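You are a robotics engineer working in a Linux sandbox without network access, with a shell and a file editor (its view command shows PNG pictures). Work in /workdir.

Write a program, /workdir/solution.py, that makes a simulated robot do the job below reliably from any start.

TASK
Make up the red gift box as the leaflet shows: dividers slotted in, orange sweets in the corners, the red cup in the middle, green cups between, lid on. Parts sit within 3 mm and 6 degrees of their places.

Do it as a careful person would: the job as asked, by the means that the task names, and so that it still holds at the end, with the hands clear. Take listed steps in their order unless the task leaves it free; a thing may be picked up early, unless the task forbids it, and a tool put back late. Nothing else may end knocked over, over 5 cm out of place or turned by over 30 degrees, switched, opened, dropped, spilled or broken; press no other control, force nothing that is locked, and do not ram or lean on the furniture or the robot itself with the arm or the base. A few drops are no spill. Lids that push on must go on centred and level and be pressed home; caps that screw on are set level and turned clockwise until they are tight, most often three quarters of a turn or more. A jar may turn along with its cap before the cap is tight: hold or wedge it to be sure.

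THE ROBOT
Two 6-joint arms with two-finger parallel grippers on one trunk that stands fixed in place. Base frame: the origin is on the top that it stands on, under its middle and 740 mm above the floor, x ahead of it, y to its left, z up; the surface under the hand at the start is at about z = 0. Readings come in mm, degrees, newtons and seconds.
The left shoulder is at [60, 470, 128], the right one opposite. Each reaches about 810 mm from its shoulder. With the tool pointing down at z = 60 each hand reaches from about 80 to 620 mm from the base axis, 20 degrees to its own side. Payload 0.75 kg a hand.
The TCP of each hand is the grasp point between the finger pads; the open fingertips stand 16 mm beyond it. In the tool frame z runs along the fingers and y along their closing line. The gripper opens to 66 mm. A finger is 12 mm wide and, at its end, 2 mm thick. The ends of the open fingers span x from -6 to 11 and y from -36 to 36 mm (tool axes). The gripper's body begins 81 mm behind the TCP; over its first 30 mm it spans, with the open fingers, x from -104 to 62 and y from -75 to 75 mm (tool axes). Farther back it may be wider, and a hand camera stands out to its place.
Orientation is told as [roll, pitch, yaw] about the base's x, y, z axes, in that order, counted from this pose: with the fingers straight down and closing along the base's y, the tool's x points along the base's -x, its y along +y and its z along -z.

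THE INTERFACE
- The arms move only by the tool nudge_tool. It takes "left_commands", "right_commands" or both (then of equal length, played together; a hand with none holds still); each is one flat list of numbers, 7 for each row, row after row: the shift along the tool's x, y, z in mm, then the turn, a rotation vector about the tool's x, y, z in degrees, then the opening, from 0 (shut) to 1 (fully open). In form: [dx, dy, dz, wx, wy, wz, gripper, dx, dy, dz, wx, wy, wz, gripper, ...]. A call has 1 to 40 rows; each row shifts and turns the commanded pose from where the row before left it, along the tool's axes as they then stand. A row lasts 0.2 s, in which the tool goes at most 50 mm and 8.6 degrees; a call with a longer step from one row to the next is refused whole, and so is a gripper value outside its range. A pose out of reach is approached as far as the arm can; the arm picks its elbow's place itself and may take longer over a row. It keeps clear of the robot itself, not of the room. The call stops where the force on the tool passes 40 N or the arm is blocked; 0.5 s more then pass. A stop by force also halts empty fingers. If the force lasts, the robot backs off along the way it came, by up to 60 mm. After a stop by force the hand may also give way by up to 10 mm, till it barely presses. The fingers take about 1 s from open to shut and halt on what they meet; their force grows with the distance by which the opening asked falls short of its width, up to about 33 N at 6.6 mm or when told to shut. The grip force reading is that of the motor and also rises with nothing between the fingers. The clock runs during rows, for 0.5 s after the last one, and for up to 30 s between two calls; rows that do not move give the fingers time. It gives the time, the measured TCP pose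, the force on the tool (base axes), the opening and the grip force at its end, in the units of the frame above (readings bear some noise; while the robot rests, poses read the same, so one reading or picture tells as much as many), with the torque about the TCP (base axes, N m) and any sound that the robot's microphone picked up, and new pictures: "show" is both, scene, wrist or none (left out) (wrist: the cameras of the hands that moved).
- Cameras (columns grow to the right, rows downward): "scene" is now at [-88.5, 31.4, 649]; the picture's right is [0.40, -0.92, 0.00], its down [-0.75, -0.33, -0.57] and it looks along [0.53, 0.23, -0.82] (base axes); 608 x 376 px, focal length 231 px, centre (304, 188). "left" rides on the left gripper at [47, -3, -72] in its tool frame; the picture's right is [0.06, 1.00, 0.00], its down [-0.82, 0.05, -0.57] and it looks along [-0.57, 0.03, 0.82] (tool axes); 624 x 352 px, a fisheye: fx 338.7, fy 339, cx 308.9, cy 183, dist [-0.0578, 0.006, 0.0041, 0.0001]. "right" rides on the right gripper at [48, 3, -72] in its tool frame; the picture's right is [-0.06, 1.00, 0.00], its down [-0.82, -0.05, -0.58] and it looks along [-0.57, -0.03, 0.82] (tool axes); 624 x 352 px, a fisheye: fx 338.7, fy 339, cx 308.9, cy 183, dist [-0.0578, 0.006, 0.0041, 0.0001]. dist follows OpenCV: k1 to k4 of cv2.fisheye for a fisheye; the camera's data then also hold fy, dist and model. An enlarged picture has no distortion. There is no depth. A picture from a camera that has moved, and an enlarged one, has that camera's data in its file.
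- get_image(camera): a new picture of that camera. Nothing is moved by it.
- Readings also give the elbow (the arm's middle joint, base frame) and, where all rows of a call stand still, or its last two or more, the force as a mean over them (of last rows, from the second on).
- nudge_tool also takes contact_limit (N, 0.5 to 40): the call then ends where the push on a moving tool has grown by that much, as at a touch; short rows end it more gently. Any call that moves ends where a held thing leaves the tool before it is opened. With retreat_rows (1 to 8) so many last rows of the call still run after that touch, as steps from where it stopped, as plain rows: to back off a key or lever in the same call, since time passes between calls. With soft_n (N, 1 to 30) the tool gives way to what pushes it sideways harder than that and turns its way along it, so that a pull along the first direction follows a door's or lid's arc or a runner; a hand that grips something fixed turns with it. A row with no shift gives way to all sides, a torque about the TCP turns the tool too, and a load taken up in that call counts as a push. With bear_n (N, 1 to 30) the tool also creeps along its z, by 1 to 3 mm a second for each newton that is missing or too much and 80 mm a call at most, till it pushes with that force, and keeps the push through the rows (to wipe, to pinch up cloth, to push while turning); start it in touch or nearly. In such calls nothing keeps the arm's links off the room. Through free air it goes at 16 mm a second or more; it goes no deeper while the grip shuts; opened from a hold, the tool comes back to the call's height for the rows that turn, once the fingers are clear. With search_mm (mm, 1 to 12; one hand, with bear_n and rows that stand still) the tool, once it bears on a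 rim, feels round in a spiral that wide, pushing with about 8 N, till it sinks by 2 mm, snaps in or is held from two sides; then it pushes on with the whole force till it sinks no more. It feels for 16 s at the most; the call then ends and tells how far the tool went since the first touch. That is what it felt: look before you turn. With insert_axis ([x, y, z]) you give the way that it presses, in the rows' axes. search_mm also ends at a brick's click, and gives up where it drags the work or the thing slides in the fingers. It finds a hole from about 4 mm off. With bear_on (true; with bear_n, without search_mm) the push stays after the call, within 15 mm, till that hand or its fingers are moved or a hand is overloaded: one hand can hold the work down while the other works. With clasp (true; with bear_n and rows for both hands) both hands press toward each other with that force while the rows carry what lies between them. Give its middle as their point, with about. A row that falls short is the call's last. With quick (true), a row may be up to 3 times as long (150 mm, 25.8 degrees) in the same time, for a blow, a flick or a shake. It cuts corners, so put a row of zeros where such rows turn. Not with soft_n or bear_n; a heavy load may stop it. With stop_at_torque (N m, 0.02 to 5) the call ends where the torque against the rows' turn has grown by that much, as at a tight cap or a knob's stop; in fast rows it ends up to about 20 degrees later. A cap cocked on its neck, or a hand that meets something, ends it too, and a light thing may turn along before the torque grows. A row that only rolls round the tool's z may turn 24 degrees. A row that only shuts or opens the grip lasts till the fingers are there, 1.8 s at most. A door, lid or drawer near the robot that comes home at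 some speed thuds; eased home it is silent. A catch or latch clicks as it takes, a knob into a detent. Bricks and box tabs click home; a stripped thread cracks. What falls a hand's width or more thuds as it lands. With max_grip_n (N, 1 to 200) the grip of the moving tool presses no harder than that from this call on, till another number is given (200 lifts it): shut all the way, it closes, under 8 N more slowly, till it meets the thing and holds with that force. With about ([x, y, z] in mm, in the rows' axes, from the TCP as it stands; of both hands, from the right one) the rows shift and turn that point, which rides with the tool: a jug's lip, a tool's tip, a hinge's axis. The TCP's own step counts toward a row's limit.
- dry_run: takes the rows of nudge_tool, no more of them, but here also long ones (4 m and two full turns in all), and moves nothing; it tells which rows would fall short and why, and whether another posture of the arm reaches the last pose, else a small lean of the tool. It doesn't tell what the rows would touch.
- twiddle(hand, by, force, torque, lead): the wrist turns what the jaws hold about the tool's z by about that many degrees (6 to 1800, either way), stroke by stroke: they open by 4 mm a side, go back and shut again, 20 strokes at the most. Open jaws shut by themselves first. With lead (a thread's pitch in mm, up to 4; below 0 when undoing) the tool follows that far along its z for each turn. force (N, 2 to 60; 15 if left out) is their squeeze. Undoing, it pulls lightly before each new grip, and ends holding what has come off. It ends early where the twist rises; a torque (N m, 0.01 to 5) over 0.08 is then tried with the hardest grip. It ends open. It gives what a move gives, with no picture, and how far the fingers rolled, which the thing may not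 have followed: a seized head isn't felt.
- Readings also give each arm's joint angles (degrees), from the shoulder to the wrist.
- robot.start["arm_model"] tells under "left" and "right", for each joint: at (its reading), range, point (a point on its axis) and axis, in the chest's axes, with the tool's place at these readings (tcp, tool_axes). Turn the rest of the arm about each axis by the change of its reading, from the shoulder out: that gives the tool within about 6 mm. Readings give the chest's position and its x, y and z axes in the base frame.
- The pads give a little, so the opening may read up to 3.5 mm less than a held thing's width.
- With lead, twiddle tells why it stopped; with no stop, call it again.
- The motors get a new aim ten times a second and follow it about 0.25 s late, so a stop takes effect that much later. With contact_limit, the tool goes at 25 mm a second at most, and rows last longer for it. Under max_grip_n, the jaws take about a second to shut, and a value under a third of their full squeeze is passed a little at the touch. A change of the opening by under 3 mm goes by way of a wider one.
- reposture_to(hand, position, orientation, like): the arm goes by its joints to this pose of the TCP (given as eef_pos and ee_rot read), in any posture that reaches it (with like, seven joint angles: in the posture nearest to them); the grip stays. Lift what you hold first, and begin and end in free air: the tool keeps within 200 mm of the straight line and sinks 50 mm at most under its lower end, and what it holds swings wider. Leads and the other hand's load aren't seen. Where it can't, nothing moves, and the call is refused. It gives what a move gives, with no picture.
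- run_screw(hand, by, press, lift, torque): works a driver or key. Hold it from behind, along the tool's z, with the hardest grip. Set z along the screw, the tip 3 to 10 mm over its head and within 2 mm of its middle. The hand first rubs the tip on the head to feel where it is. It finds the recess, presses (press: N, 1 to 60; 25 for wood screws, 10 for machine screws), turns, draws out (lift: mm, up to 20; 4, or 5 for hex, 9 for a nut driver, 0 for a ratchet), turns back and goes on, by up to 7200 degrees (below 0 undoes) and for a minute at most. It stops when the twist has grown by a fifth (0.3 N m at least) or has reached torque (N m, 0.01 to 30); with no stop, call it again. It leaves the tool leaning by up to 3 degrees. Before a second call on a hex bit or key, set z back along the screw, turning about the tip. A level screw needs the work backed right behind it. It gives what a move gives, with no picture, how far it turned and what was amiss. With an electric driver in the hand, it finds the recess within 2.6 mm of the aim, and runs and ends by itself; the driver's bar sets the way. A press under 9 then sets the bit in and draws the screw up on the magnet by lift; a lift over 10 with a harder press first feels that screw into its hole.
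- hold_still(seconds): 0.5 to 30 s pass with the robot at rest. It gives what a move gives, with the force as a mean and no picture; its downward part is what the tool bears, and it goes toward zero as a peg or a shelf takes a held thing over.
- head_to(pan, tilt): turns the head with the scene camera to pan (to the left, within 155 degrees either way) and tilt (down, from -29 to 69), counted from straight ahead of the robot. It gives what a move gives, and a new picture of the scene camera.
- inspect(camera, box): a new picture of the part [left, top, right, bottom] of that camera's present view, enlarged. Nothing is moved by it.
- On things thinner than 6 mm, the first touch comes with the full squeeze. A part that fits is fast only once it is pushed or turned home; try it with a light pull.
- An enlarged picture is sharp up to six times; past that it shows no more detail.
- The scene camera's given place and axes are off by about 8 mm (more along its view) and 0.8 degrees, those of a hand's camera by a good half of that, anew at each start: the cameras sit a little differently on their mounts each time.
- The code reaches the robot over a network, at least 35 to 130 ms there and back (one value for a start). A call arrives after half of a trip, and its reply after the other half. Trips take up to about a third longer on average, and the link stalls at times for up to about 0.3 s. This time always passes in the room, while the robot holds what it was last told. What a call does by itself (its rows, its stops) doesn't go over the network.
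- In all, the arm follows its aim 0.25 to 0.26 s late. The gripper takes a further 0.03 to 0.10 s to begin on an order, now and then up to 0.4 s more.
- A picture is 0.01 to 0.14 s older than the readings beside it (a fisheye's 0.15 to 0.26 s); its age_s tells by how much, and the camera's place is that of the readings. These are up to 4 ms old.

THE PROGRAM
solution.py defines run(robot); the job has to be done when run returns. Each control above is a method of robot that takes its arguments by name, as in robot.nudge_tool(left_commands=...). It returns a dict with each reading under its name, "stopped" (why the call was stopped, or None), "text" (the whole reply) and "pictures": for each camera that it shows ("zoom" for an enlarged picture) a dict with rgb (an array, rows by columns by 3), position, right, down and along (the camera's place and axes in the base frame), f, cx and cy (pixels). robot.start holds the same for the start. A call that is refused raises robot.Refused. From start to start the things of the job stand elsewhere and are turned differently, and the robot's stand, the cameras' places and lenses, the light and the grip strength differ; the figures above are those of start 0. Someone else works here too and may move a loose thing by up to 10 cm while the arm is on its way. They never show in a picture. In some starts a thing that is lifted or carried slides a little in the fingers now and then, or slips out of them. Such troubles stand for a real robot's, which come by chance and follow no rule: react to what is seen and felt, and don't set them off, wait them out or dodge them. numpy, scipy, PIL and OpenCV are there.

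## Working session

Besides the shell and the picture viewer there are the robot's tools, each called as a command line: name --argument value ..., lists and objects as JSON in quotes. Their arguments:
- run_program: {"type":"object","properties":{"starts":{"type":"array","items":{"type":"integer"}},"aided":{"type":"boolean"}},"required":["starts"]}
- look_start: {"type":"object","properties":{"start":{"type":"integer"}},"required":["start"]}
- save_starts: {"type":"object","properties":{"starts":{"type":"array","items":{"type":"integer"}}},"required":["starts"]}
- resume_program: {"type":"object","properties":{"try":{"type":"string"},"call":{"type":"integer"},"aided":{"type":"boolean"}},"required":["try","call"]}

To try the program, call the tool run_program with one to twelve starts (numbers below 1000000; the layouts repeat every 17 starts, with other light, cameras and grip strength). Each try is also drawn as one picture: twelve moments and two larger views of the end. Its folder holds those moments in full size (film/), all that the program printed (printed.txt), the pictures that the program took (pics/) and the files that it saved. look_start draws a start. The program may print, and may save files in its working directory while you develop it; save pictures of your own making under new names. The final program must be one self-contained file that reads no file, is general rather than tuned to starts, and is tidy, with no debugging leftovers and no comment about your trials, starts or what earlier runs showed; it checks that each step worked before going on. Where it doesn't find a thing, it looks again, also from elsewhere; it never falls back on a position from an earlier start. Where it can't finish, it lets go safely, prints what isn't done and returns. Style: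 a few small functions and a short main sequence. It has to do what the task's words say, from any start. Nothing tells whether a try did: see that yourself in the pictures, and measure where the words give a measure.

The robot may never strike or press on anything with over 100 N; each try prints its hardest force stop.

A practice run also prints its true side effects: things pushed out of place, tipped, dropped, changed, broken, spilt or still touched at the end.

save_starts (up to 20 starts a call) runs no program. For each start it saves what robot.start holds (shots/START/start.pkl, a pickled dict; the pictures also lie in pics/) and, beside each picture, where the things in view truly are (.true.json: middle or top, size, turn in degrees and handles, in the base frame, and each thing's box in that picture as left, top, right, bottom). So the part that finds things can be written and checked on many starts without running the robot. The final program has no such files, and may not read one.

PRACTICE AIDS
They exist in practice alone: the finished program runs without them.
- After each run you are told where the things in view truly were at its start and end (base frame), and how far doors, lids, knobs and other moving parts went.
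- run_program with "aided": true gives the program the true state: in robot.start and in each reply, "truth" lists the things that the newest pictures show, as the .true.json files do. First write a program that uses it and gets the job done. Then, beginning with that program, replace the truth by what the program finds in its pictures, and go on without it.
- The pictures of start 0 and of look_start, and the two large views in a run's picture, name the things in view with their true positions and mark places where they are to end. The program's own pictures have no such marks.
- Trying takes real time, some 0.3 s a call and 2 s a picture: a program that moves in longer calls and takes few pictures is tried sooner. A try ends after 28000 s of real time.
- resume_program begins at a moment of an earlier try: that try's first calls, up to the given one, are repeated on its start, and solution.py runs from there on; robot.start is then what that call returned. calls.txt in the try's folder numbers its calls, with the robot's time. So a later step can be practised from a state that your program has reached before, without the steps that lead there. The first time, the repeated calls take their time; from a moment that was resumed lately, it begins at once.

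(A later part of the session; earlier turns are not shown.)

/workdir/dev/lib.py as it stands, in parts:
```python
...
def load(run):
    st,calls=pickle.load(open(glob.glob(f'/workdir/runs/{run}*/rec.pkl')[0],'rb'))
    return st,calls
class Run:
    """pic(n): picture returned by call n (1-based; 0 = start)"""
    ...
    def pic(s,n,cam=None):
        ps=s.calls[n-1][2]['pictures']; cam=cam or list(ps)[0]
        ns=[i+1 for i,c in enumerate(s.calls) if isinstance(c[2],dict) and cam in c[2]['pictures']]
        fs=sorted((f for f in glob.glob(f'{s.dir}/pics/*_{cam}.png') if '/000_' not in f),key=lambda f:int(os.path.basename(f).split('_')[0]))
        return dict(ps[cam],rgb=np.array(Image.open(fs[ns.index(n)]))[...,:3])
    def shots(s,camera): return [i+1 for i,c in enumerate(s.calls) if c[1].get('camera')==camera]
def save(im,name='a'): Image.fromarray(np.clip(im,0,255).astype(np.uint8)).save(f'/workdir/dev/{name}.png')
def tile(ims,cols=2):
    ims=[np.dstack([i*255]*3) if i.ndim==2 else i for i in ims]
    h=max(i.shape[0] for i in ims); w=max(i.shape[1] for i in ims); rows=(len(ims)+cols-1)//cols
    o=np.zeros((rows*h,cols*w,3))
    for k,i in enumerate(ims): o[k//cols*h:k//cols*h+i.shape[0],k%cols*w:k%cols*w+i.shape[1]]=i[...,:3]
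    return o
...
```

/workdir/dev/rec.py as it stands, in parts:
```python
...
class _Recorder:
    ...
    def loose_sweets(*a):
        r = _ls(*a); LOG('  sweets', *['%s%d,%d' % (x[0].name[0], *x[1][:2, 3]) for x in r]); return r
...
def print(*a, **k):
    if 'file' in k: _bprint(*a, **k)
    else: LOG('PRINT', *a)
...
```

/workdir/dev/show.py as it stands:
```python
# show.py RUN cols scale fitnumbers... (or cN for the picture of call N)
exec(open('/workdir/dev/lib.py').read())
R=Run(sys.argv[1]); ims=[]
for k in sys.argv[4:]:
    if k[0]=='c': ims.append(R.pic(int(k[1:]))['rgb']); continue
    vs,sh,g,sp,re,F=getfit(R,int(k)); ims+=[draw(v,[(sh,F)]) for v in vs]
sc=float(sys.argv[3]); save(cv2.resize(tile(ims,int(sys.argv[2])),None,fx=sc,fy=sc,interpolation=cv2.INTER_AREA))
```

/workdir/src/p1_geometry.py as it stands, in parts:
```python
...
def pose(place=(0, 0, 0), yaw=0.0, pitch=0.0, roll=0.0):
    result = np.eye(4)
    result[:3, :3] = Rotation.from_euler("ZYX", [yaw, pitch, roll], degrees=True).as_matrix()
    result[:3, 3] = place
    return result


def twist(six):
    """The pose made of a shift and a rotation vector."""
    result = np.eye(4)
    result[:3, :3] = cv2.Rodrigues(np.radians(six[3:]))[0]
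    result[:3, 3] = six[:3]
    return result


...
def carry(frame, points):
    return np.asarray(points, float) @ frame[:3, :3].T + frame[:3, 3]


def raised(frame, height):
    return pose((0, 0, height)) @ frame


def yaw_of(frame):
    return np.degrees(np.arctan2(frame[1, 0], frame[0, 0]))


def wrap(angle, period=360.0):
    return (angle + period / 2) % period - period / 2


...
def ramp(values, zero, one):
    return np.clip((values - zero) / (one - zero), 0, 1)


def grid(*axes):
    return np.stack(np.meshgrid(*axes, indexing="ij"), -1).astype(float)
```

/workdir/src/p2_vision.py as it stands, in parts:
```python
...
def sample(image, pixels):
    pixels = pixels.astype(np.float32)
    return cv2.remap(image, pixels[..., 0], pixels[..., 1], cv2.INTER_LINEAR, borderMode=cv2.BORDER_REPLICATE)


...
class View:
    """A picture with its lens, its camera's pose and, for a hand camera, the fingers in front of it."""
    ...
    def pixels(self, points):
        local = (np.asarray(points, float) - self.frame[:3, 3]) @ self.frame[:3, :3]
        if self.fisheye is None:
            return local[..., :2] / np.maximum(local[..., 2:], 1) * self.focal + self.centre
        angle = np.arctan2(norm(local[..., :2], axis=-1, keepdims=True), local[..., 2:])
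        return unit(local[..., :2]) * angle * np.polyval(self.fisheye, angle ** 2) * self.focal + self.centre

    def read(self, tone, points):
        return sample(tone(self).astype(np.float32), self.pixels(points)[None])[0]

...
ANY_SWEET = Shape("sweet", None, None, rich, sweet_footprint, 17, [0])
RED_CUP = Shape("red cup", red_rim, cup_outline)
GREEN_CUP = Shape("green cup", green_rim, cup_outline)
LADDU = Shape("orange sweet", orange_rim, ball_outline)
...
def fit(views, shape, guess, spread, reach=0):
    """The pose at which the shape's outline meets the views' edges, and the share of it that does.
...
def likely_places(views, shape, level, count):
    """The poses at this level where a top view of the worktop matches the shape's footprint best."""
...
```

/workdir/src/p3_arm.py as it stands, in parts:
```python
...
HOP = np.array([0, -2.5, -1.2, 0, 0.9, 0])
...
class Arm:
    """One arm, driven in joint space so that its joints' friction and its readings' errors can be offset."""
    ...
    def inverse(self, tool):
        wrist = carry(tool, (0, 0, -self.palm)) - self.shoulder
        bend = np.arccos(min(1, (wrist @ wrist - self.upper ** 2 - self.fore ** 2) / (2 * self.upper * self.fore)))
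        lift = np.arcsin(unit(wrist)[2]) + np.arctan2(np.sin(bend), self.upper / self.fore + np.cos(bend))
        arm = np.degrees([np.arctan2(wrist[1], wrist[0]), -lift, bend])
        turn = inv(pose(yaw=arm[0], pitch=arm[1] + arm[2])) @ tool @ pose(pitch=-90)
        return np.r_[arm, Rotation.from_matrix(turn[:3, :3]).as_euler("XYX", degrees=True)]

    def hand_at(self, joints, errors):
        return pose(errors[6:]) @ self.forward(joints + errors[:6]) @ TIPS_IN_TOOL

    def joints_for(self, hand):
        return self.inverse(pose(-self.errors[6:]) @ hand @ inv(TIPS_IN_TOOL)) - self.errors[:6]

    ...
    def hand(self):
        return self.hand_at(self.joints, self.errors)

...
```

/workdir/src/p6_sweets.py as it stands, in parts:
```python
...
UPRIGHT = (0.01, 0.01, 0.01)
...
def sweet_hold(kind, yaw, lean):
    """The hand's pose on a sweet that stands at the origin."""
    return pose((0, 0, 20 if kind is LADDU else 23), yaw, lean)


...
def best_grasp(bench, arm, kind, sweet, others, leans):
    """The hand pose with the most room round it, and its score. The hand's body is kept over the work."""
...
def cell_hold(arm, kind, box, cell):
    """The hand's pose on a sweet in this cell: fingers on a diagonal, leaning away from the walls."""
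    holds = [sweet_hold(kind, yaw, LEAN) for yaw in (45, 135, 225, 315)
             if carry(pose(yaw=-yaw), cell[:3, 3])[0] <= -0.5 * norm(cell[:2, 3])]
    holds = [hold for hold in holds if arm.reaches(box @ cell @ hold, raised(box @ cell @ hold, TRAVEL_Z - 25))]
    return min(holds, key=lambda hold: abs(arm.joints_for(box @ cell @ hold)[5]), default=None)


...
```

```bash
cd /workdir && cat > dev/slips.py <<'E'
exec(open('/workdir/dev/lib.py').read())
for run in sorted(sum((glob.glob('/workdir/runs/%s*'%a) for a in sys.argv[1:]),[])):
    R=Run(os.path.basename(run))
    for i,(n,kw,r) in enumerate(R.calls):
        if isinstance(r,dict) and r.get('stopped'):
            sd='left' if 'left_commands' in kw else 'right'
            j=max(k for k in range(i) if 'max_grip_n' in R.calls[k][1]); g=R.calls[j][2]
            p=np.array(r[sd+'_eef_pos']); T=[t for c in R.calls[i:i+14] for t in (c[2].get('truth') or [])]
            t=min(T[::-1],key=lambda t:norm(t['centre'][:2]-p[:2])+('box' in t['name'] or 'tray' in t['name'])*99,default=None)
            print(run[-7:],i+1,sd[0],r['stopped'][11:55],'gap',g[sd+'_finger_gap'],'F',g[sd+'_grip_force'],'dt %.1f'%(r['time_s']-g['time_s']),'calls',i-j,'d',p-g[sd+'_eef_pos'],'at',p[:2],'->',t and (t['name'][-6:],t['centre'],t['tilt']))
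E
python3 dev/slips.py 020; for a in "51 505 590" "66 425 478" "56 412 421"; do set -- $a; echo == $1; grep -v "ends\|settle" runs/020_start$1/log.txt | awk -F'[][]' -v a=$2 -v b=$3 '$2>=a && $2<=b' | cut -c1-150; done; grep NOTE runs/020_start55/log.txt
```

```text
start51 562 l row 9 (left hand): the held thing left the t gap 35.9 F 9.4 dt 2.4 calls 1 d [ 1.7 -4.2 57.7] at [166.   86.8] -> (' laddu', [151.0, 90.0, 19.0], 0)
start51 582 l row 4 (left hand): the held thing left the t gap 40.0 F 9.7 dt 1.4 calls 1 d [ 1.2 -3.4 18.9] at [166.4  88.3] -> (' laddu', [150.0, 90.0, 19.0], 0)
start51 715 l row 5 (left hand): the held thing left the t gap 39.8 F 8.9 dt 1.5 calls 1 d [ 1.6 -3.9 24.2] at [165.7  86.5] -> (' laddu', [149.0, 88.0, 19.0], 0)
start52 287 r row 10 (right hand): the held thing left the gap 40.4 F 8.3 dt 5.2 calls 2 d [-34.9 267.1  62.6] at [361.5 -24. ] -> None
start52 600 r row 11 (right hand): the held thing left the gap 39.9 F 8.7 dt 2.7 calls 1 d [ 0.7  1.8 68.2] at [195.2 -22.8] -> (' laddu', [184.0, -36.0, 19.0], 0)
start57 386 r row 8 (right hand): the held thing left the  gap 40.0 F 8.6 dt 2.1 calls 1 d [ 2.2  2.5 49.6] at [ 317.4 -296.9] -> (' rings', [316.0, -311.0, 20.0], 0)
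start59 483 l row 12 (left hand): the held thing left the  gap 35.8 F 7.8 dt 3.0 calls 1 d [-0.7 -1.6 81.9] at [155.3  94.9] -> (' laddu', [145.0, 98.0, 19.0], 0)
start62 444 l row 4 (left hand): the held thing left the t gap 39.9 F 8.3 dt 1.2 calls 1 d [ 0.5 -2.6 17. ] at [66.5 83. ] -> (' laddu', [50.0, 80.0, 19.0], 0)
start62 643 r row 1 (right hand): the held thing left the  gap 55.9 F 0.0 dt 5.8 calls 4 d [ -2.3  -1.2 -38. ] at [ 345.7 -173.6] -> (' laddu', [360.0, -206.0, 23.0], 0)
== 51
[505]   sweets o147,89 o115,0 o399,-52 g492,334
[508]   fit#349 orange sweet 1.00 [3.3 -0.3 -0.8 0.0 0.0 -0.0] at [150.4 88.9 1.1] true 147 89 19 y126 t0
[514]     grip left 35.8
[529]   sweets o143,89 o115,0 o400,-52
[532]   fit#354 orange sweet 0.95 [3.2 -0.1 -0.9 0.0 0.0 -0.0] at [147.2 89.3 1.0] true 143 89 19 y164 t0
[538]     grip left 36.2
[549] PRINT orange sweet: no hand can bring the orange sweet to its cell
[554]   sweets o148,89 o115,0 o400,-52
[557]   fit#360 orange sweet 0.93 [3.0 0.2 -1.3 -0.0 0.0 -0.0] at [151.8 89.8 0.6] true 148 89 19 y-151 t0
[561]     grip left 35.9
[563] PRINT orange sweet: stopped in row 9 (left hand): the held thing left the tool; the commanded pose is now the measured one
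[574]   sweets o115,0 o151,90 o400,-52 g492,334
[577]   fit#367 orange sweet 0.98 [2.8 0.1 -1.4 -0.0 0.0 -0.0] at [154.2 90.9 0.5] true 151 90 19 y-154 t0
[581]     grip left 40.0
[583] PRINT orange sweet: stopped in row 4 (left hand): the held thing left the tool; the commanded pose is now the measured one
== 66
[430]   sweets o277,-162 o375,-162
[433]   fit#333 orange sweet 0.75 [0.2 -0.5 2.0 0.0 0.0 0.0] at [277.9 -163.1 4.0] true 278 -166 23 y-123 t0
[437]     grip right 36.2
[452]   sweets o375,-162
[455]   fit#336 orange sweet 0.90 [1.2 1.1 3.0 -0.0 0.0 0.0] at [377.1 -161.6 4.9] true 376 -166 23 y-130 t0
[461]     grip right 39.9
[476]   sweets
[476] PRINT orange sweet: no orange sweet is in sight and in reach
== 56
[420]   sweets o242,-220 o92,-50 o108,94 g109,-331 o498,-372
[420] PRINT green cup: no green cup is in sight and in reach
[459] NOTE nudge_tool ["right hand out of reach, approached as far as the arm can: row 1 (row 1: the arm can't take that pose from this posture; short by 0.0 mm and 3.0 degrees)"]
```

```bash
cd /workdir && cat > dev/surveys.py <<'E'
# collects the sweet surveys of aided runs: (run, call, views, box, truths in program frame)
exec(open('/workdir/dev/lib.py').read())
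KN={'cup of fried coils':'r','cup of fried rings':'g','orange laddu':'o'}
def surveys(prefixes,every=3):
  for run in sorted(sum((glob.glob('/workdir/runs/%s*'%a) for a in prefixes),[])):
    R=Run(os.path.basename(run)); fs=pickle.load(open(R.dir+'/fits.pkl','rb')); sc=R.shots('scene'); seen=[]; box=None
    for f in fs:
        c,g,fr,fi=f[5][0]
        if fi is not None: continue
        if f[0]=='BOX': box=f[4]
        if f[0] in('LADDU','GREEN_CUP','RED_CUP'):
            e=c
            while e+1 in sc and e<c+3: e+=1
            if e in seen: continue
            seen.append(e)
            if (len(seen)-1)%every: continue
            corr=fr@inv(View(R.pic(c)).frame); vs=[View(R.pic(k),g) for k in range(e-3,e+1)]
            for v in vs: v.frame=corr@v.frame
            T={tuple(t['centre']):t for k in range(e-4,e+1) for t in R.calls[k-1][2].get('truth') or []}.values()
            tb=[t for t in T if t['name']=='red gift box']
            if not tb: continue
            M=box@inv(pose((*tb[0]['centre'][:2],0),yaw_of(box)+wrap(tb[0]['yaw']-yaw_of(box),90)))
            yield os.path.basename(run),e,vs,box,[(KN[t['name']],carry(M,t['centre'])) for t in T if t['name'] in KN and abs(t['centre']-tb[0]['centre'])[:2].max()>100]
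E
cat > dev/t22.py <<'E'
exec(open('/workdir/dev/surveys.py').read())
class B: pass
n=0
for run,e,vs,box,T in surveys(sys.argv[1:]):
    b=B(); b.box=box; b.survey=lambda:vs; S=[(k.name[0],f[:2,3]) for k,f in loose_sweets(b)]; n+=len(T)
    miss=[(k,p[:2]) for k,p in T if not any(k==k2 and norm(p[:2]-q)<14 for k2,q in S)]; fal=[(k,q) for k,q in S if not any(k==k2 and norm(p[:2]-q)<14 for k2,p in T)]
    if miss or fal: print(run,e,'miss',*['%s%d,%d'%(k,*p) for k,p in miss],'false',*['%s%d,%d'%(k,*p) for k,p in fal])
print(n)
E
python3 dev/t22.py 018 019 020; python3 dev/show.py 020_start66 2 1 c473 c474 c475 c476
```

```text
Traceback (most recent call last):
  File "/workdir/dev/t22.py", line 4, in <module>
    for run,e,vs,box,T in surveys(sys.argv[1:]):
                          ~~~~~~~^^^^^^^^^^^^^^
  File "<string>", line 23, in surveys
TypeError: unsupported operand type(s) for -: 'list' and 'list'
```

View /workdir/dev/a.png

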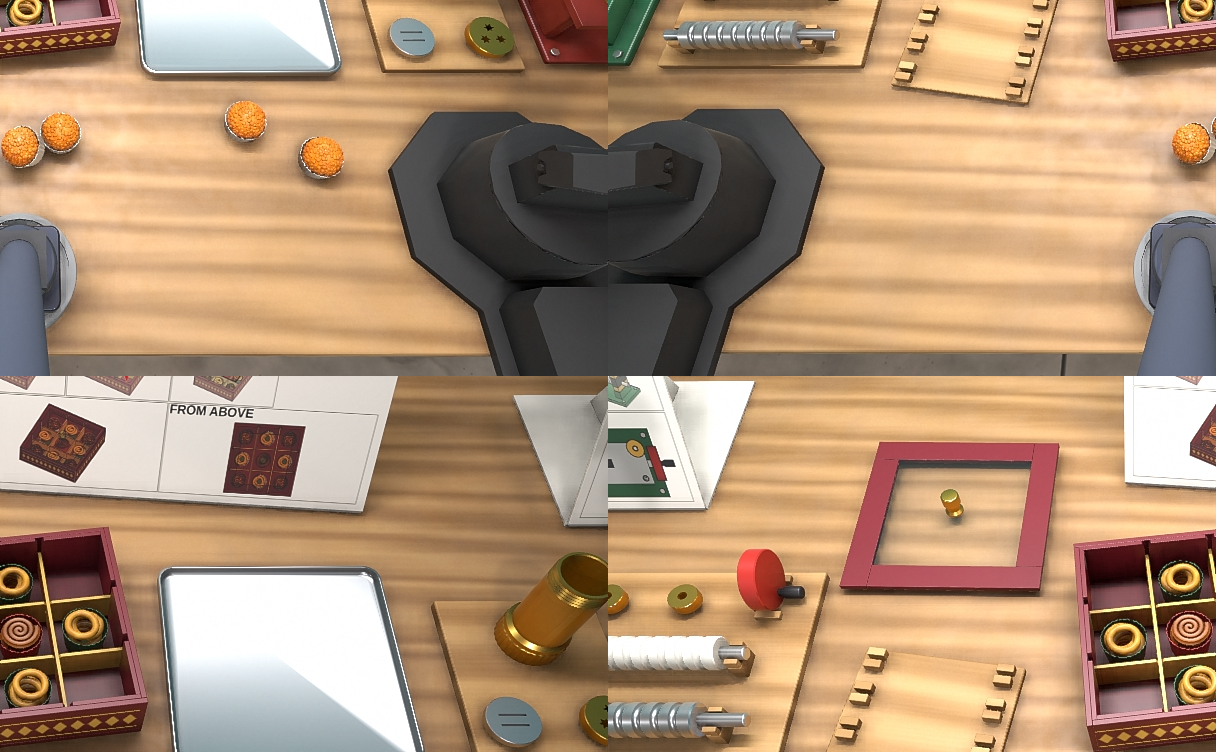

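```bash
cd /workdir && sed -i "s/abs(t\['centre'\]-tb\[0\]\['centre'\])/abs(np.subtract(t['centre'],tb[0]['centre']))/" dev/surveys.py && python3 dev/t22.py 018 019 020; cat > dev/t23.py <<'E'
exec(open('/workdir/dev/surveys.py').read())
C=[]
for run,e,vs,box,T in surveys(sys.argv[1:],5):
    for frame in likely_places(vs, ANY_SWEET, 2, 45):
        if abs((inv(box)@frame)[:2,3]).max()<106: continue
        view=min(vs,key=lambda view: abs(view.pixels(frame[:3, 3]) / view.size - 0.5).max())
        k=[k for k,p in T if norm(p[:2]-frame[:2,3])<18]
        P=carry(frame,grid(np.arange(-32,32.1,.8),np.arange(-32,32.1,.8),[17])[:,:,0])
        C.append((run,k[0] if k else '-',frame[:2,3],sample(view.rgb,view.pixels(P)),[fit([view],s,frame,(8,8,1,*UPRIGHT),10).share for s in (LADDU,GREEN_CUP,RED_CUP)]))
pickle.dump(C,open('/workdir/dev/cands.pkl','wb')); print(len(C))
ims=[]
for k in 'ogr':
    runs=sorted({c[0] for c in C}); ims+=[([c[3] for c in C if c[0]==r and c[1]==k] or [np.zeros((81,81,3))])[0] for r in runs][-16:]
    ims+=[([c[3] for c in C if c[0]==r and c[1]==k] or [np.zeros((81,81,3))])[-1] for r in runs][-16:] if k!='r' else []
for i in range(3): ims+=[c[3] for c in sorted((c for c in C if c[1]=='-'),key=lambda c:-c[4][i])[:96:6]]
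save(tile(ims,16))
E
python3 dev/t23.py 018 019 020
```

```text
020_start51 405 miss false g492,334
020_start51 483 miss false g492,334
020_start51 685 miss false g492,334
020_start54 362 miss false g238,-506
020_start54 452 miss false g238,-506
020_start54 538 miss false g238,-506
020_start55 355 miss o435,-343 false
020_start56 421 miss o94,-50 g110,-331 false
020_start56 427 miss o110,95 false
020_start56 433 miss o501,-373 false
020_start56 436 miss o94,-50 g109,-331 false
020_start66 294 miss o111,-295 o150,-226 false
020_start66 376 miss o112,-295 o151,-226 false
020_start66 452 miss o122,0 o112,-295 o151,-225 false
020_start66 488 miss o137,-36 o112,-295 o151,-225 o119,2 false
354
1227
```

View /workdir/dev/a.png

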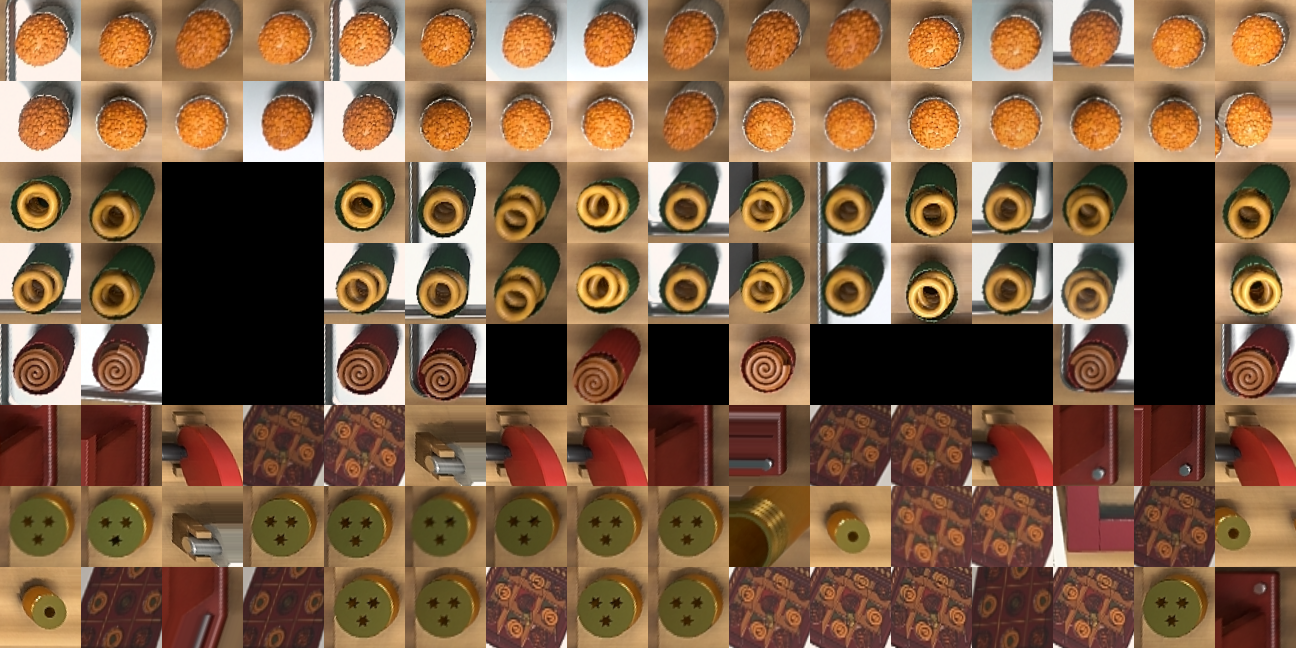

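```bash
cd /workdir && cat > dev/t24.py <<'E'
exec(open('/workdir/dev/lib.py').read())
C=pickle.load(open('/workdir/dev/cands.pkl','rb')); np.set_printoptions(precision=2)
r=np.hypot(*np.meshgrid(*[np.arange(-32,32.1,.8)]*2))
def leaf(v): return ramp(abs(v.hue-125),55,45)*ramp(v.sat,0.12,0.22)*ramp(v.val,0.6,0.45)
def or2(v): return ramp(abs(v.hue-27),14,11)*ramp(v.sat,0.55,0.65)*ramp(v.val,0.3,0.5)
rows=[]
for run,k,p,im,sh in C:
    v=View(dict(rgb=im,f=1,cx=0,cy=0),1.0,np.eye(4)); d=r<23; i=r<15
    rows.append([*sh,*[t(v)[d].mean() for t in (orange,or2,green,leaf,pastry,deep_red,brown)],np.median(v.hue[i]),np.median(v.sat[i]),np.median(v.val[i]),np.percentile(v.val[i],8)/np.percentile(v.val[i],80),or2(v)[i].mean()])
X=np.array(rows); K=np.array([c[1] for c in C]); names='shO shG shR orange or2 green leaf pastry deepred brown hue sat val dark or2in'.split()
ok=np.array([not(c[0]=='020_start56' and max(c[4])<.3) for c in C])
for j,n in enumerate(names): print('%-8s'%n,*[(k,np.percentile(X[(K==k)&ok,j],[0,3,97,100])) for k in 'ogr'])
f=dict(zip(names,X.T)); N=K=='-'
def top(m,key,cols):
    idx=np.where(m&N)[0]; idx=idx[np.argsort(-f[key][idx])][:5]
    for i in idx: print('   ',C[i][0][-2:],C[i][2],*['%s %.2f'%(c,f[c][i]) for c in cols])
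print('laddu-like'); top(f['or2in']>.5,'shO',['shO','or2','or2in','hue','dark']); top(f['shO']>.4,'or2',['shO','or2','or2in','hue','dark'])
print('green-like'); top(f['pastry']>.1,'leaf',['shG','leaf','green','pastry','hue'])
print('red-like'); top((f['deepred']>.04)&(f['brown']>.2),'shR',['shR','deepred','brown','hue']); top((f['deepred']>.04)&(f['shR']>.4),'brown',['shR','deepred','brown','hue'])
E
python3 dev/t24.py | sed 's/array//g'
```

```text
shO      ('o', ([0.38, 0.62, 0.95, 0.98])) ('g', ([0.25, 0.29, 0.61, 0.73])) ('r', ([0.35, 0.35, 0.78, 0.83]))
shG      ('o', ([0.  , 0.12, 0.63, 0.65])) ('g', ([0.48, 0.54, 1.  , 1.  ])) ('r', ([0.4 , 0.45, 0.79, 0.82]))
shR      ('o', ([0.  , 0.12, 0.63, 0.65])) ('g', ([0.33, 0.5 , 0.9 , 0.95])) ('r', ([0.65, 0.66, 0.99, 1.  ]))
orange   ('o', ([0.53, 0.63, 0.84, 0.86])) ('g', ([0.02, 0.02, 0.11, 0.13])) ('r', ([0.16, 0.16, 0.29, 0.3 ]))
or2      ('o', ([0.59, 0.65, 0.84, 0.86])) ('g', ([0.14, 0.25, 0.5 , 0.51])) ('r', ([0.18, 0.18, 0.32, 0.33]))
green    ('o', ([0., 0., 0., 0.])) ('g', ([0.07, 0.08, 0.35, 0.36])) ('r', ([0., 0., 0., 0.]))
leaf     ('o', ([0., 0., 0., 0.])) ('g', ([0.03, 0.03, 0.3 , 0.32])) ('r', ([0., 0., 0., 0.]))
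pastry   ('o', ([0.  , 0.  , 0.36, 0.39])) ('g', ([0.3 , 0.31, 0.55, 0.56])) ('r', ([0., 0., 0., 0.]))
deepred  ('o', ([0., 0., 0., 0.])) ('g', ([0., 0., 0., 0.])) ('r', ([0.14, 0.15, 0.37, 0.39]))
brown    ('o', ([0.22, 0.24, 0.88, 0.89])) ('g', ([0.  , 0.  , 0.05, 0.05])) ('r', ([0.55, 0.55, 0.65, 0.66]))
hue      ('o', ([24.93, 25.28, 30.81, 31.21])) ('g', ([33.35, 33.45, 36.28, 36.81])) ('r', ([21.54, 21.55, 22.14, 22.14]))
sat      ('o', ([0.72, 0.74, 0.84, 0.85])) ('g', ([0.55, 0.62, 0.72, 0.73])) ('r', ([0.58, 0.58, 0.7 , 0.72]))
val      ('o', ([0.69, 0.72, 0.96, 0.97])) ('g', ([0.31, 0.32, 0.75, 0.81])) ('r', ([0.45, 0.45, 0.61, 0.62]))
dark     ('o', ([0.55, 0.6 , 0.87, 0.9 ])) ('g', ([0.12, 0.18, 0.43, 0.43])) ('r', ([0.35, 0.36, 0.66, 0.68]))
or2in    ('o', ([0.89, 0.96, 1.  , 1.  ])) ('g', ([0.23, 0.35, 0.77, 0.77])) ('r', ([0.26, 0.28, 0.41, 0.42]))
laddu-like
    62 [ 314. -418.] shO 0.37 or2 0.65 or2in 0.77 hue 31.45 dark 0.93
    62 [ 314. -418.] shO 0.35 or2 0.60 or2in 0.72 hue 31.50 dark 0.96
    62 [ 314. -420.] shO 0.35 or2 0.62 or2in 0.72 hue 31.55 dark 0.96
    59 [ 324. -420.] shO 0.35 or2 0.75 or2in 0.80 hue 31.91 dark 0.76
    29 [ 330. -472.] shO 0.33 or2 0.69 or2in 0.73 hue 31.84 dark 0.70
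    52 [ 372. -520.] shO 0.41 or2 0.31 or2in 0.26 hue 39.07 dark 0.49
    19 [ 260. -520.] shO 0.41 or2 0.00 or2in 0.00 hue 8.18 dark 0.75
    51 [ 256. -480.] shO 0.41 or2 0.00 or2in 0.00 hue 8.74 dark 0.67
green-like
    52 [ 532. -396.] shG 0.25 leaf 0.00 green 0.01 pastry 0.50 hue 32.86
    65 [230. 462.] shG 0.20 leaf 0.00 green 0.00 pastry 0.12 hue 31.76
    65 [ 342. -416.] shG 0.12 leaf 0.00 green 0.00 pastry 0.67 hue 32.30
    65 [ 380. -456.] shG 0.03 leaf 0.00 green 0.00 pastry 0.47 hue 35.57
    65 [ 370. -428.] shG 0.30 leaf 0.00 green 0.00 pastry 0.74 hue 32.57
red-like
    30 [568.  18.] shR 0.47 deepred 0.11 brown 0.71 hue 18.56
    52 [550. -18.] shR 0.47 deepred 0.14 brown 0.70 hue 17.98
    19 [552.  46.] shR 0.45 deepred 0.11 brown 0.74 hue 19.09
    19 [552.  46.] shR 0.45 deepred 0.11 brown 0.74 hue 19.08
    54 [558. -24.] shR 0.45 deepred 0.13 brown 0.74 hue 18.48
    54 [558. -24.] shR 0.45 deepred 0.13 brown 0.74 hue 18.48
    19 [552.  46.] shR 0.45 deepred 0.11 brown 0.74 hue 19.08
    19 [552.  46.] shR 0.45 deepred 0.11 brown 0.74 hue 19.09
    19 [552.  46.] shR 0.43 deepred 0.11 brown 0.74 hue 19.14
    19 [552.  46.] shR 0.43 deepred 0.11 brown 0.74 hue 18.95
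```

```bash
cd /workdir && cat > dev/fake.py <<'E'
class Fake:
    def __init__(s,st): s.start=st
    def reposture_to(s,**k): return {}
class FB:
    def __init__(s,R,box):
        s.arms=s.left,s.right=[Arm(Fake(R.start),sd,dict(R.start)) for sd in('left','right')]; s.box=box; s.doubted=[]
E
cat > dev/t25.py <<'E'
exec(open('/workdir/dev/lib.py').read()); exec(open('/workdir/dev/fake.py').read())
R=Run('020_start56'); b=FB(R,pose((323,5,0))); a=b.right; print(a.limits,a.shoulder,a.upper,a.fore,a.palm)
for p in ((109,-331),(108,-348),(63,-268)):
  for lean in (0,11,22,33):
    J=np.array([a.joints_for(pose((*p,2))@sweet_hold(GREEN_CUP,y,lean)) for y in range(0,360,15)]); i=J[:,2].argmin(); print(p,lean,i*15,J[i],a.joints_for(pose((*p,92))@sweet_hold(GREEN_CUP,i*15,lean)),best_grasp(b,a,GREEN_CUP,pose((*p,2)),[],[lean])[0],best_grasp(b,b.left,GREEN_CUP,pose((*p,2)),[],[lean])[0])
R=Run('020_start55'); print([ (c[0],c[2].get('right_joint angles')) for c in R.calls[456:460]])
E
python3 dev/t25.py;  grep -v "ends" runs/020_start55/log.txt | awk -F'[][]' '($2>=450 && $2<=466) || ($2>=520 && $2<=560)|| ($2>=622 && $2<=655)' | cut -c1-150
```

```text
[[-175. -104.    2. -175. -105. -175.]
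 [ 175.   70.  178.  175.  126.  175.]] [  59.9 -470.   127.8] 305.8504536534154 300.0191493888349 199.7200791107394
(109, -331) 0 75 [  70.6 -107.1  143.8   -0.    53.3   -4.4] [  70.6 -117.6  130.7    0.    76.9   -4.4] -inf -inf
(109, -331) 11 75 [ 71.6 -96.8 137.4  -0.8  60.4  -3. ] [  71.6 -107.9  125.9   -0.7   83.    -3.3] -inf -inf
(109, -331) 22 75 [ 72.2 -87.  131.3  -1.2  67.7  -2.2] [ 72.2 -98.6 121.4  -1.1  89.2  -2.6] 2.9909637062886443 -inf
(109, -331) 33 75 [ 72.5 -77.6 125.4  -1.4  75.2  -1.7] [ 72.5 -89.7 117.4  -1.3  95.3  -2.2] 12.506038032703877 -inf
(108, -348) 0 75 [  68.6 -111.5  146.4   -0.    55.1   -6.4] [  68.6 -121.6  132.7   -0.    78.9   -6.4] -inf -inf
(108, -348) 11 75 [  70.1 -100.4  140.3   -1.1   61.1   -4.3] [  70.1 -111.6  128.2   -0.9   84.3   -4.7] -inf -inf
(108, -348) 22 75 [ 71.  -90.  134.4  -1.6  67.6  -3.1] [  71.  -102.   124.1   -1.5   89.8   -3.7] -inf -inf
(108, -348) 33 75 [ 71.6 -80.2 128.7  -1.9  74.4  -2.3] [ 71.6 -92.8 120.4  -1.9  95.4  -3. ] 5.831195979023368 -inf
(63, -268) 0 90 [ 89.1 -94.8 134.6  -0.   50.2  -0.9] [  89.1 -105.3  123.1   -0.    72.1   -0.9] -inf -inf
(63, -268) 11 90 [ 89.3 -86.3 127.3  -0.2  60.   -0.6] [ 89.3 -96.5 117.1  -0.1  80.4  -0.7] 10.434751264922513 -inf
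(63, -268) 22 90 [ 89.4 -77.8 120.4  -0.2  69.5  -0.5] [ 89.4 -88.  111.5  -0.2  88.5  -0.6] 11.496586000605896 -inf
(63, -268) 33 90 [ 89.4 -69.4 113.8  -0.3  78.6  -0.4] [ 89.4 -79.9 106.5  -0.3  96.3  -0.5] 12.106236530687378 -inf
[('nudge_tool', [65.1, 48.7, 0.0, 52.0, -7.9, 57.1, -155.4]), ('nudge_tool', [65.0, 49.1, 0.0, 51.1, -7.7, 58.1, -155.7]), ('nudge_tool', [64.8, 49.1, 0.0, 51.2, -7.4, 58.1, -155.7]), ('nudge_tool', [65.6, 44.3, 0.0, 52.7, -8.2, 59.2, -154.7])]
[458]     settle 15 [-0.1 0.3 2.0] at [344.9 104.3 25.5]
[459] NOTE nudge_tool ["right hand out of reach, approached as far as the arm can: row 1 (row 1: the arm can't take that pose from this posture; short
[462]   fit#314 box 0.88 [-3.7 -4.9 0.7 0.2 0.1 -0.2] at [286.9 46.1 0.7] true 301 40 26 y-90 t0
[462]   fit#315 orange sweet 0.97 [-0.5 0.7 1.3 -0.0 -0.0 0.0] at [349.7 110.0 7.3] true 363 105 25 y-78 t0
[526]     settle 15 [-1.8 1.2 -1.0] at [348.4 108.0 26.4]
[530]   fit#318 box 0.36 [-8.6 0.7 -4.3 -0.1 0.1 -0.0] at [282.0 51.8 -4.3] true 288 21 26 y-91 t0
[530]   fit#319 orange sweet 0.17 [1.6 2.3 -1.3 -0.0 0.0 -0.0] at [351.8 111.6 4.7] true 347 83 25 y-78 t0
[530] PRINT orange sweet: the orange sweet and its cell are not both in sight
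[535]   fit#320 box 0.04 [5.3 -0.0 0.0 0.0 0.0 -0.3] at [295.9 50.9 0.0] true 288 21 26 y-91 t0
[543]   fit#322 box 0.97 [-0.3 0.2 -1.0 -0.1 0.1 -0.3] at [272.5 27.6 -1.0] true 288 21 26 y-91 t0
[543]   fit#323 orange sweet 1.00 [0.2 3.3 0.4 -0.0 0.0 0.0] at [333.4 88.3 6.4] true 347 83 25 y-78 t0
[547]     settle 3 [-0.3 -0.7 -1.4] at [333.5 88.3 47.5]
[548]     settle 1 [0.1 -0.1 1.1] at [333.5 88.3 27.5]
[549]     grip left 36.0
[551]   fit#324 box 0.76 [0.4 -0.0 0.3 0.0 0.0 0.2] at [273.3 27.3 0.3] true 288 21 26 y-91 t0
[551]   fit#325 orange sweet 0.91 [-0.5 -0.1 0.1 0.0 -0.0 -0.0] at [334.7 90.0 51.9] true 349 84 70 y-78 t0
[554]     settle 3 [0.2 1.7 0.4] at [334.2 85.7 59.8]
[556]     settle 2 [0.7 -0.5 0.2] at [334.2 85.7 27.8]
[560]   fit#326 box 0.81 [-0.2 -0.2 0.5 0.1 0.0 0.0] at [272.7 27.1 0.5] true 288 21 26 y-91 t0
[560]   fit#327 orange sweet 0.98 [1.5 0.2 0.9 -0.0 0.0 0.0] at [334.6 85.2 6.9] true 349 80 25 y-78 t0
[560] STEP orange sweet [59.0 -59.0]
[625]   sweets o223,-107
[628]   fit#351 orange sweet 0.87 [2.0 -1.3 1.8 0.0 0.0 0.0] at [226.0 -108.9 3.7] true 240 -114 23 y90 t0
[630]     settle 1 [-0.6 0.9 0.7] at [226.0 -108.9 43.7]
[632]     settle 2 [1.1 1.3 0.7] at [226.0 -108.9 23.7]
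[633]     grip right 33.7
[635]     settle 1 [-0.8 -0.1 0.2] at [226.0 -108.9 19.7]
[636]     grip right 0.0
[637] PRINT orange sweet: the fingers missed the orange sweet
[649]   sweets o212,-87 o433,-343
[652]   fit#357 orange sweet 0.83 [2.4 -2.4 0.2 0.0 0.0 0.0] at [215.0 -90.1 2.1] true 229 -94 23 y95 t0
[654]     settle 1 [-0.1 -0.1 0.4] at [215.0 -90.1 42.1]
[655]     settle 1 [0.4 0.6 -0.9] at [215.0 -90.1 22.1]
```

```bash
cd /workdir && cat > dev/t26.py <<'E'
exec(open('/workdir/dev/lib.py').read()); exec(open('/workdir/dev/fake.py').read())
R=Run('020_start56'); b=FB(R,pose((305,45,0)))
for a in b.arms:
  for x,y in ((1,1),(0,0),(-1,-1),(1,-1),(-1,1)):
    cell=pose((59*x,59*y,6)); h=cell_hold(a,LADDU,b.box,cell)
    if h is None: continue
    H=b.box@cell@h; g=a.joints_for(H); d=(a.hand_at(g+HOP,a.errors)-H)[:3,3]
    print(a.side[0],x,y,g,'hop moves',carry(pose(yaw=-g[0]),d),'vertical 25:',a.joints_for(raised(H,25))-g)
E
python3 dev/t26.py; for s in 51 52 54 55 57 58 59 61 62 65; do echo -n "$s: "; grep "settle" runs/020_start$s/log.txt | awk '$3>=9 {printf "%s n%s %s %s %s z%s | ", $1,$3,$4,$5,$6,$NF}'; echo; done
```

```text
l 1 1 [-60.  -45.2  68.7  22.1  73.7  67.3] hop moves [ 7.   0.3 26.5] vertical 25: [ 0.  -1.9 -1.8 -0.4  3.4  1.4]
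l 0 0 [-69.  -39.7  58.9  20.3  80.8  61. ] hop moves [ 6.6  0.2 27.2] vertical 25: [ 0.  -1.6 -2.  -0.2  3.4  1.3]
l -1 -1 [-60.  -45.2  68.7 -24.   62.6 -94.5] hop moves [ 7.  -0.6 28.7] vertical 25: [ 0.  -1.9 -1.8  0.7  3.4 -1.7]
l 1 -1 [-60.  -45.2  68.8   7.8  45.4 160.5] hop moves [ 7.1  0.3 31.4] vertical 25: [ 0.  -1.9 -1.8 -0.5  3.7  0.7]
l -1 1 [-60.  -45.1  68.7  -5.6  87.8 -13.8] hop moves [ 7.3 -0.  23.5] vertical 25: [ 0.  -1.9 -1.8  0.   3.7 -0.4]
r 0 0 [ 56.3 -33.1  46.5  22.6  73.3  95.3] hop moves [ 5.8  0.4 31.2] vertical 25: [ 0.  -1.3 -2.4 -0.4  3.4  1.5]
51: 
52: [338] n15 [0.6 -0.8 2.1] z30.6] | [663] n13 [-0.4 0.4 0.2] z70.6] | 
54: [186] n9 [-0.0 0.2 -0.2] z66.4] | [206] n11 [0.1 -0.1 -1.2] z65.3] | [567] n15 [-0.1 0.6 2.5] z26.3] | 
55: [458] n15 [-0.1 0.3 2.0] z25.5] | [478] n15 [-3.8 -0.9 -11.4] z47.5] | [493] n15 [-1.4 1.1 -2.1] z27.5] | [511] n15 [-4.2 -4.4 -14.5] z58.4] | [526] n15 [-1.8 1.2 -1.0] z26.4] | [709] n15 [-0.4 0.5 2.6] z25.9] | 
57: [489] n15 [0.9 0.5 1.6] z26.3] | 
58: [190] n9 [-0.4 -0.2 -0.5] z71.2] | [498] n11 [-0.3 0.3 0.8] z25.8] | [529] n15 [0.2 0.4 1.4] z26.0] | 
59: [534] n15 [-0.0 0.0 2.2] z26.3] | 
61: [77] n15 [-0.1 -0.3 -1.2] z66.5] | [491] n15 [1.2 0.6 1.6] z26.2] | 
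62: [190] n15 [0.2 0.4 -3.3] z70.0] | [253] n9 [-0.4 0.2 0.6] z69.0] | [484] n15 [0.9 -0.4 3.3] z26.4] | [553] n14 [-0.1 -0.5 1.0] z26.6] | 
65: 
```

```bash
cd /workdir && cat > dev/t20.py <<'E'
exec(open('/workdir/dev/lib.py').read()); exec(open('/workdir/dev/fake.py').read())
R=Run(sys.argv[1]); b=FB(R,None); cmd={}
rng=[tuple(map(int,a.split('-'))) for a in sys.argv[2:]]
for i,(n,kw,r) in enumerate(R.calls,1):
    if n=='reposture_to': cmd[kw['hand']]=pose(kw['position'],*kw['orientation'][::-1])@pose(pitch=180)
    for a in b.arms:
        sd=a.side
        if sd+'_commands' in kw:
            for row in np.reshape(kw[sd+'_commands'],(-1,7)): cmd[sd]=cmd[sd]@twist(row[:6])
            a.readings.update(r)
            if any(x<=i<=y for x,y in rng): print(i,sd[0],len(kw[sd+'_commands'])//7,'cmd',cmd[sd][:3,3].round(1),'pos',np.array(r[sd+'_eef_pos']),'J',a.joints,'lead',a.inverse(cmd[sd])-a.joints,np.array(r[sd+'_contact_force']))
E
python3 dev/t20.py 020_start55 455-461; python3 - <<'E'
exec(open('/workdir/dev/lib.py').read())
R=Run('020_start55'); print(R.calls[457][2]['text'][-500:]); print(R.calls[458][2]['text'][-700:])
E
cat > dev/t27.py <<'E'
exec(open('/workdir/dev/lib.py').read())
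N={'RED_CUP':('cup of fried coils',16),'GREEN_CUP':('cup of fried rings',16),'LADDU':('orange laddu',19)}; D=[]
for run in sorted(sum((glob.glob('/workdir/runs/%s*'%a) for a in sys.argv[1:]),[])):
    R=Run(os.path.basename(run)); fs=pickle.load(open(R.dir+'/fits.pkl','rb')); last=None
    for k in range(1,len(fs)):
        if fs[k][0] in N and fs[k-1][0]=='BOX' and fs[k][5][0][0]==fs[k-1][5][0][0]:
            c,_,cam,(hand,gap)=fs[k][5][0]; box=fs[k-1][4]; s=fs[k][4]; rel=(inv(box)@s)[:3,3]
            if gap<50: last=(gap,hand[2,3]-s[2,3]); continue
            T=R.calls[c-1][2]['truth']; tb=[t for t in T if t['name']=='red gift box']; ts=[t for t in T if t['name']==N[fs[k][0]][0]]
            off=rel-np.round(rel/59)*59; Y=pose(yaw=yaw_of(box)-yaw_of(hand)); e=np.full(3,np.nan)
            if tb and ts:
                B=pose((*tb[0]['centre'][:2],0),yaw_of(box)+wrap(tb[0]['yaw']-yaw_of(box),90)); e=carry(Y,rel-min((carry(inv(B),t['centre'])-(0,0,N[fs[k][0]][1]) for t in ts),key=lambda p:norm(p-rel)))
            if last: D.append(('RGL'.index(fs[k][0][0]),*last,*carry(Y,off)[:2],*e))
            last=None
D=np.array(D); np.set_printoptions(precision=2)
for n,m in (('red',D[:,0]==0),('green',D[:,0]==1),('ladduball',(D[:,0]==2)&(D[:,1]<37.5)),('ladducup',(D[:,0]==2)&(D[:,1]>=37.5))):
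    d=D[m]; print(n,len(d),'h %.1f+-%.1f'%(d[:,2].mean(),d[:,2].std()),'off',d[:,3:5].mean(0),d[:,3:5].std(0),'>1.7: %.2f'%(norm(d[:,3:5],axis=1)>1.7).mean(),'meas err',np.nanmean(d[:,5:],0),np.nanstd(d[:,5:],0))
E
python3 dev/t27.py 019 020
```

```text
455 r 4 cmd [341.7  95.   32.2] pos [349.4  93.1  40.9] J [  64.9  -30.2   41.2   -8.    57.5 -155.2] lead [ 0.6  0.8 -0.   0.3  0.2  0. ] [ 2.9  4.3 13.9]
456 r 4 cmd [341.4  96.2  31.6] pos [346.3  96.   44.3] J [  65.2  -30.2   40.4   -7.6   58.1 -155.3] lead [ 0.4  1.   0.3 -0.  -0.2 -0.1] [-1.6 -5.2 14.7]
457 r 4 cmd [342.6  95.9  29.3] pos [348.6  96.6  42.4] J [  65.1  -30.1   40.7   -7.8   57.2 -155.4] lead [ 0.5  1.2 -0.1  0.   0.5 -0.1] [-0.8 -4.3 14.1]
458 r 4 cmd [342.7  95.3  27.9] pos [348.8  95.8  41.7] J [  65.   -29.6   39.9   -7.7   58.2 -155.6] lead [ 0.5  1.   0.5 -0.  -0.2 -0.1] [-2.1 -4.5 14.3]
459 r 3 cmd [342.7  95.3  27.9] pos [349.7  95.2  42.2] J [  64.8  -29.8   40.1   -7.4   58.  -155.6] lead [ 0.7  1.1  0.3 -0.4 -0.  -0.1] [-0.2 -1.3 -0.4]
460 r 7 cmd [345.5 101.5 115. ] pos [342.3  94.4  83.3] J [  65.6  -34.5   41.6   -8.2   59.2 -154.6] lead [-0.1  1.5 -8.8  1.   6.9 -2.4] [ 0.4  1.8 -4.4]
461 r 3 cmd [345.5 101.5 115. ] pos [341.2  95.2  86. ] J [  65.6  -34.7   41.5   -7.6   59.3 -155.3] lead [-0.1  1.7 -8.7  0.4  6.8 -1.7] [ 2.1  7.1 -1.8]
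, 430.3]
right_eef_pos: [348.8, 95.8, 41.7]
right_ee_rot: [-1.8, 22.6, -136.9]
right_contact_force: [-2.1, -4.5, 14.3]
right_torque: [0.06, 0.37, 0.02]
right_finger_gap: 35.1
right_grip_force: 8.6
right_joint angles: [65.0, 49.1, 0.0, 51.1, -7.7, 58.1, -155.7]
right_elbow: [172.3, -230.3, 277.2]
right joints allow a turn about the tool's z of: [330.0, -20.0]
chest position: [0.1, 0.2, 128.1]
chest axes: [[1.0, 0.0, 0.0002], [0.0, 1.0, 0.0001], [-0.0002, -0.0001, 1.0]]
head pan, tilt: [0.0, 62.1]
]
left_elbow: [12.5, 464.7, 430.3]
right_eef_pos: [349.7, 95.2, 42.2]
right_ee_rot: [-2.2, 22.6, -137.3]
right_contact_force: [-0.2, -1.3, -0.4]
right_mean force: [0.5, 0.5, 0.4]
right_torque: [0.05, -0.06, 0.0]
right_finger_gap: 40.4
right_grip_force: 0.0
right_joint angles: [64.8, 49.1, 0.0, 51.2, -7.4, 58.1, -155.7]
right_elbow: [173.0, -231.0, 280.8]
right hand out of reach, approached as far as the arm can: row 1 (row 1: the arm can't take that pose from this posture; short by 0.0 mm and 3.0 degrees)
right joints allow a turn about the tool's z of: [330.0, -20.0]
chest position: [0.1, 0.2, 128.1]
chest axes: [[1.0, 0.0, 0.0], [0.0, 1.0, 0.0], [0.0, 0.0, 1.0]]
head pan, tilt: [0.0, 62.1]
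red 18 h 22.3+-1.2 off [ 0.68 -0.09] [1.82 0.71] >1.7: 0.11 meas err [ 0.09 -0.03 -1.09] [0.49 0.42 3.15]
green 63 h 21.3+-1.2 off [ 0.26 -0.07] [0.71 0.73] >1.7: 0.05 meas err [ 0.16 -0.18 -0.26] [0.48 0.52 1.77]
ladduball 46 h 20.7+-0.9 off [-0.63 -0.04] [1.72 1.23] >1.7: 0.22 meas err [-0.27  0.24  0.49] [1.01 1.67 1.18]
ladducup 17 h 17.1+-1.5 off [-0.05  0.67] [0.8  1.36] >1.7: 0.41 meas err [-0.19  0.24  0.03] [0.59 0.56 0.63]
```

```bash
cd /workdir && cat > dev/track.py <<'E'
# track.py RUN a b name x y : truth of one thing through calls a..b
exec(open('/workdir/dev/lib.py').read())
R=Run(sys.argv[1]); p=np.array([float(x) for x in sys.argv[5:7]])
for c in range(int(sys.argv[2]),int(sys.argv[3])+1):
    n,kw,r=R.calls[c-1]; sd='left' if 'left_commands' in kw else 'right'
    t=min((t for t in r.get('truth') or [] if sys.argv[4] in t['name']),key=lambda t:norm(t['centre'][:2]-p),default=None)
    if t: p=np.array(t['centre'][:2])
    print(c,n[:5],len(kw.get(sd+'_commands',[]))//7,kw.get('max_grip_n',''),r.get(sd+'_eef_pos'),r.get(sd+'_finger_gap'),r.get(sd+'_grip_force'),t and (t['centre'],t['yaw'],t['tilt']))
E
python3 dev/track.py 020_start55 629 636 laddu 240 -114; python3 dev/track.py 019_start29 420 426 laddu 242 -243;  python3 dev/track.py 020_start62 638 644 laddu 352 -190
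```

```text
629 nudge 3 200 [240.1, -117.1, 77.1] 56.2 0.0 ([240.0, -114.0, 23.0], 90.0, 0)
630 nudge 3  [241.1, -118.4, 60.0] 56.2 0.0 ([240.0, -114.0, 23.0], 90.0, 0)
631 nudge 3  [242.8, -118.7, 40.3] 56.2 0.0 ([240.0, -114.0, 23.0], 90.0, 0)
632 nudge 4  [243.2, -118.3, 39.8] 56.2 0.1 ([240.0, -114.0, 23.0], 90.0, 0)
633 nudge 3 10 [242.9, -119.0, 38.2] 33.7 9.3 ([238.0, -102.0, 23.0], 94.0, 0)
634 nudge 3 200 [242.6, -118.8, 38.2] 55.6 0.0 ([238.0, -102.0, 23.0], 94.0, 0)
635 nudge 1  [241.4, -119.8, 35.2] 55.6 0.1 ([238.0, -102.0, 23.0], 94.0, 0)
636 nudge 3 10 [242.2, -122.9, 31.8] 0.0 1.2 ([228.0, -93.0, 24.0], 96.0, 4)
420 nudge 4  [245.6, -233.5, 57.0] 55.8 0.0 ([242.0, -243.0, 23.0], 144.0, 0)
421 nudge 4  [244.0, -232.6, 58.0] 55.8 0.1 ([242.0, -243.0, 23.0], 144.0, 0)
422 nudge 3  [244.0, -231.3, 37.4] 55.8 0.0 ([242.0, -243.0, 23.0], 144.0, 0)
423 nudge 3 10 [243.1, -231.7, 35.5] 34.2 8.0 ([240.0, -252.0, 23.0], 137.0, 0)
424 nudge 3 200 [243.1, -231.8, 35.4] 56.0 0.1 ([240.0, -252.0, 23.0], 137.0, 0)
425 nudge 1  [243.6, -230.7, 33.6] 56.0 0.1 ([240.0, -252.0, 23.0], 137.0, 0)
426 nudge 3 10 [243.3, -231.5, 32.0] 27.2 8.2 ([238.0, -260.0, 23.0], 142.0, 0)
638 get_i 0  None None None ([352.0, -190.0, 23.0], -77.0, 0)
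639 nudge 3 200 [348.0, -172.4, 73.1] 55.9 0.0 ([352.0, -190.0, 23.0], -77.0, 0)
640 nudge 2  [346.6, -171.5, 57.3] 55.9 0.2 ([352.0, -190.0, 23.0], -77.0, 0)
641 nudge 3  [345.9, -172.2, 39.5] 55.9 0.0 ([352.0, -190.0, 23.0], -77.0, 0)
642 nudge 4  [346.6, -171.8, 38.2] 55.9 0.1 ([352.0, -190.0, 23.0], -77.0, 0)
643 nudge 3 10 [345.7, -173.6, 35.1] 29.1 1.4 ([360.0, -206.0, 23.0], -34.0, 0)
644 repos 0  [344.9, -173.0, 33.9] 17.1 0.4 ([362.0, -211.0, 23.0], -41.0, 0)
```

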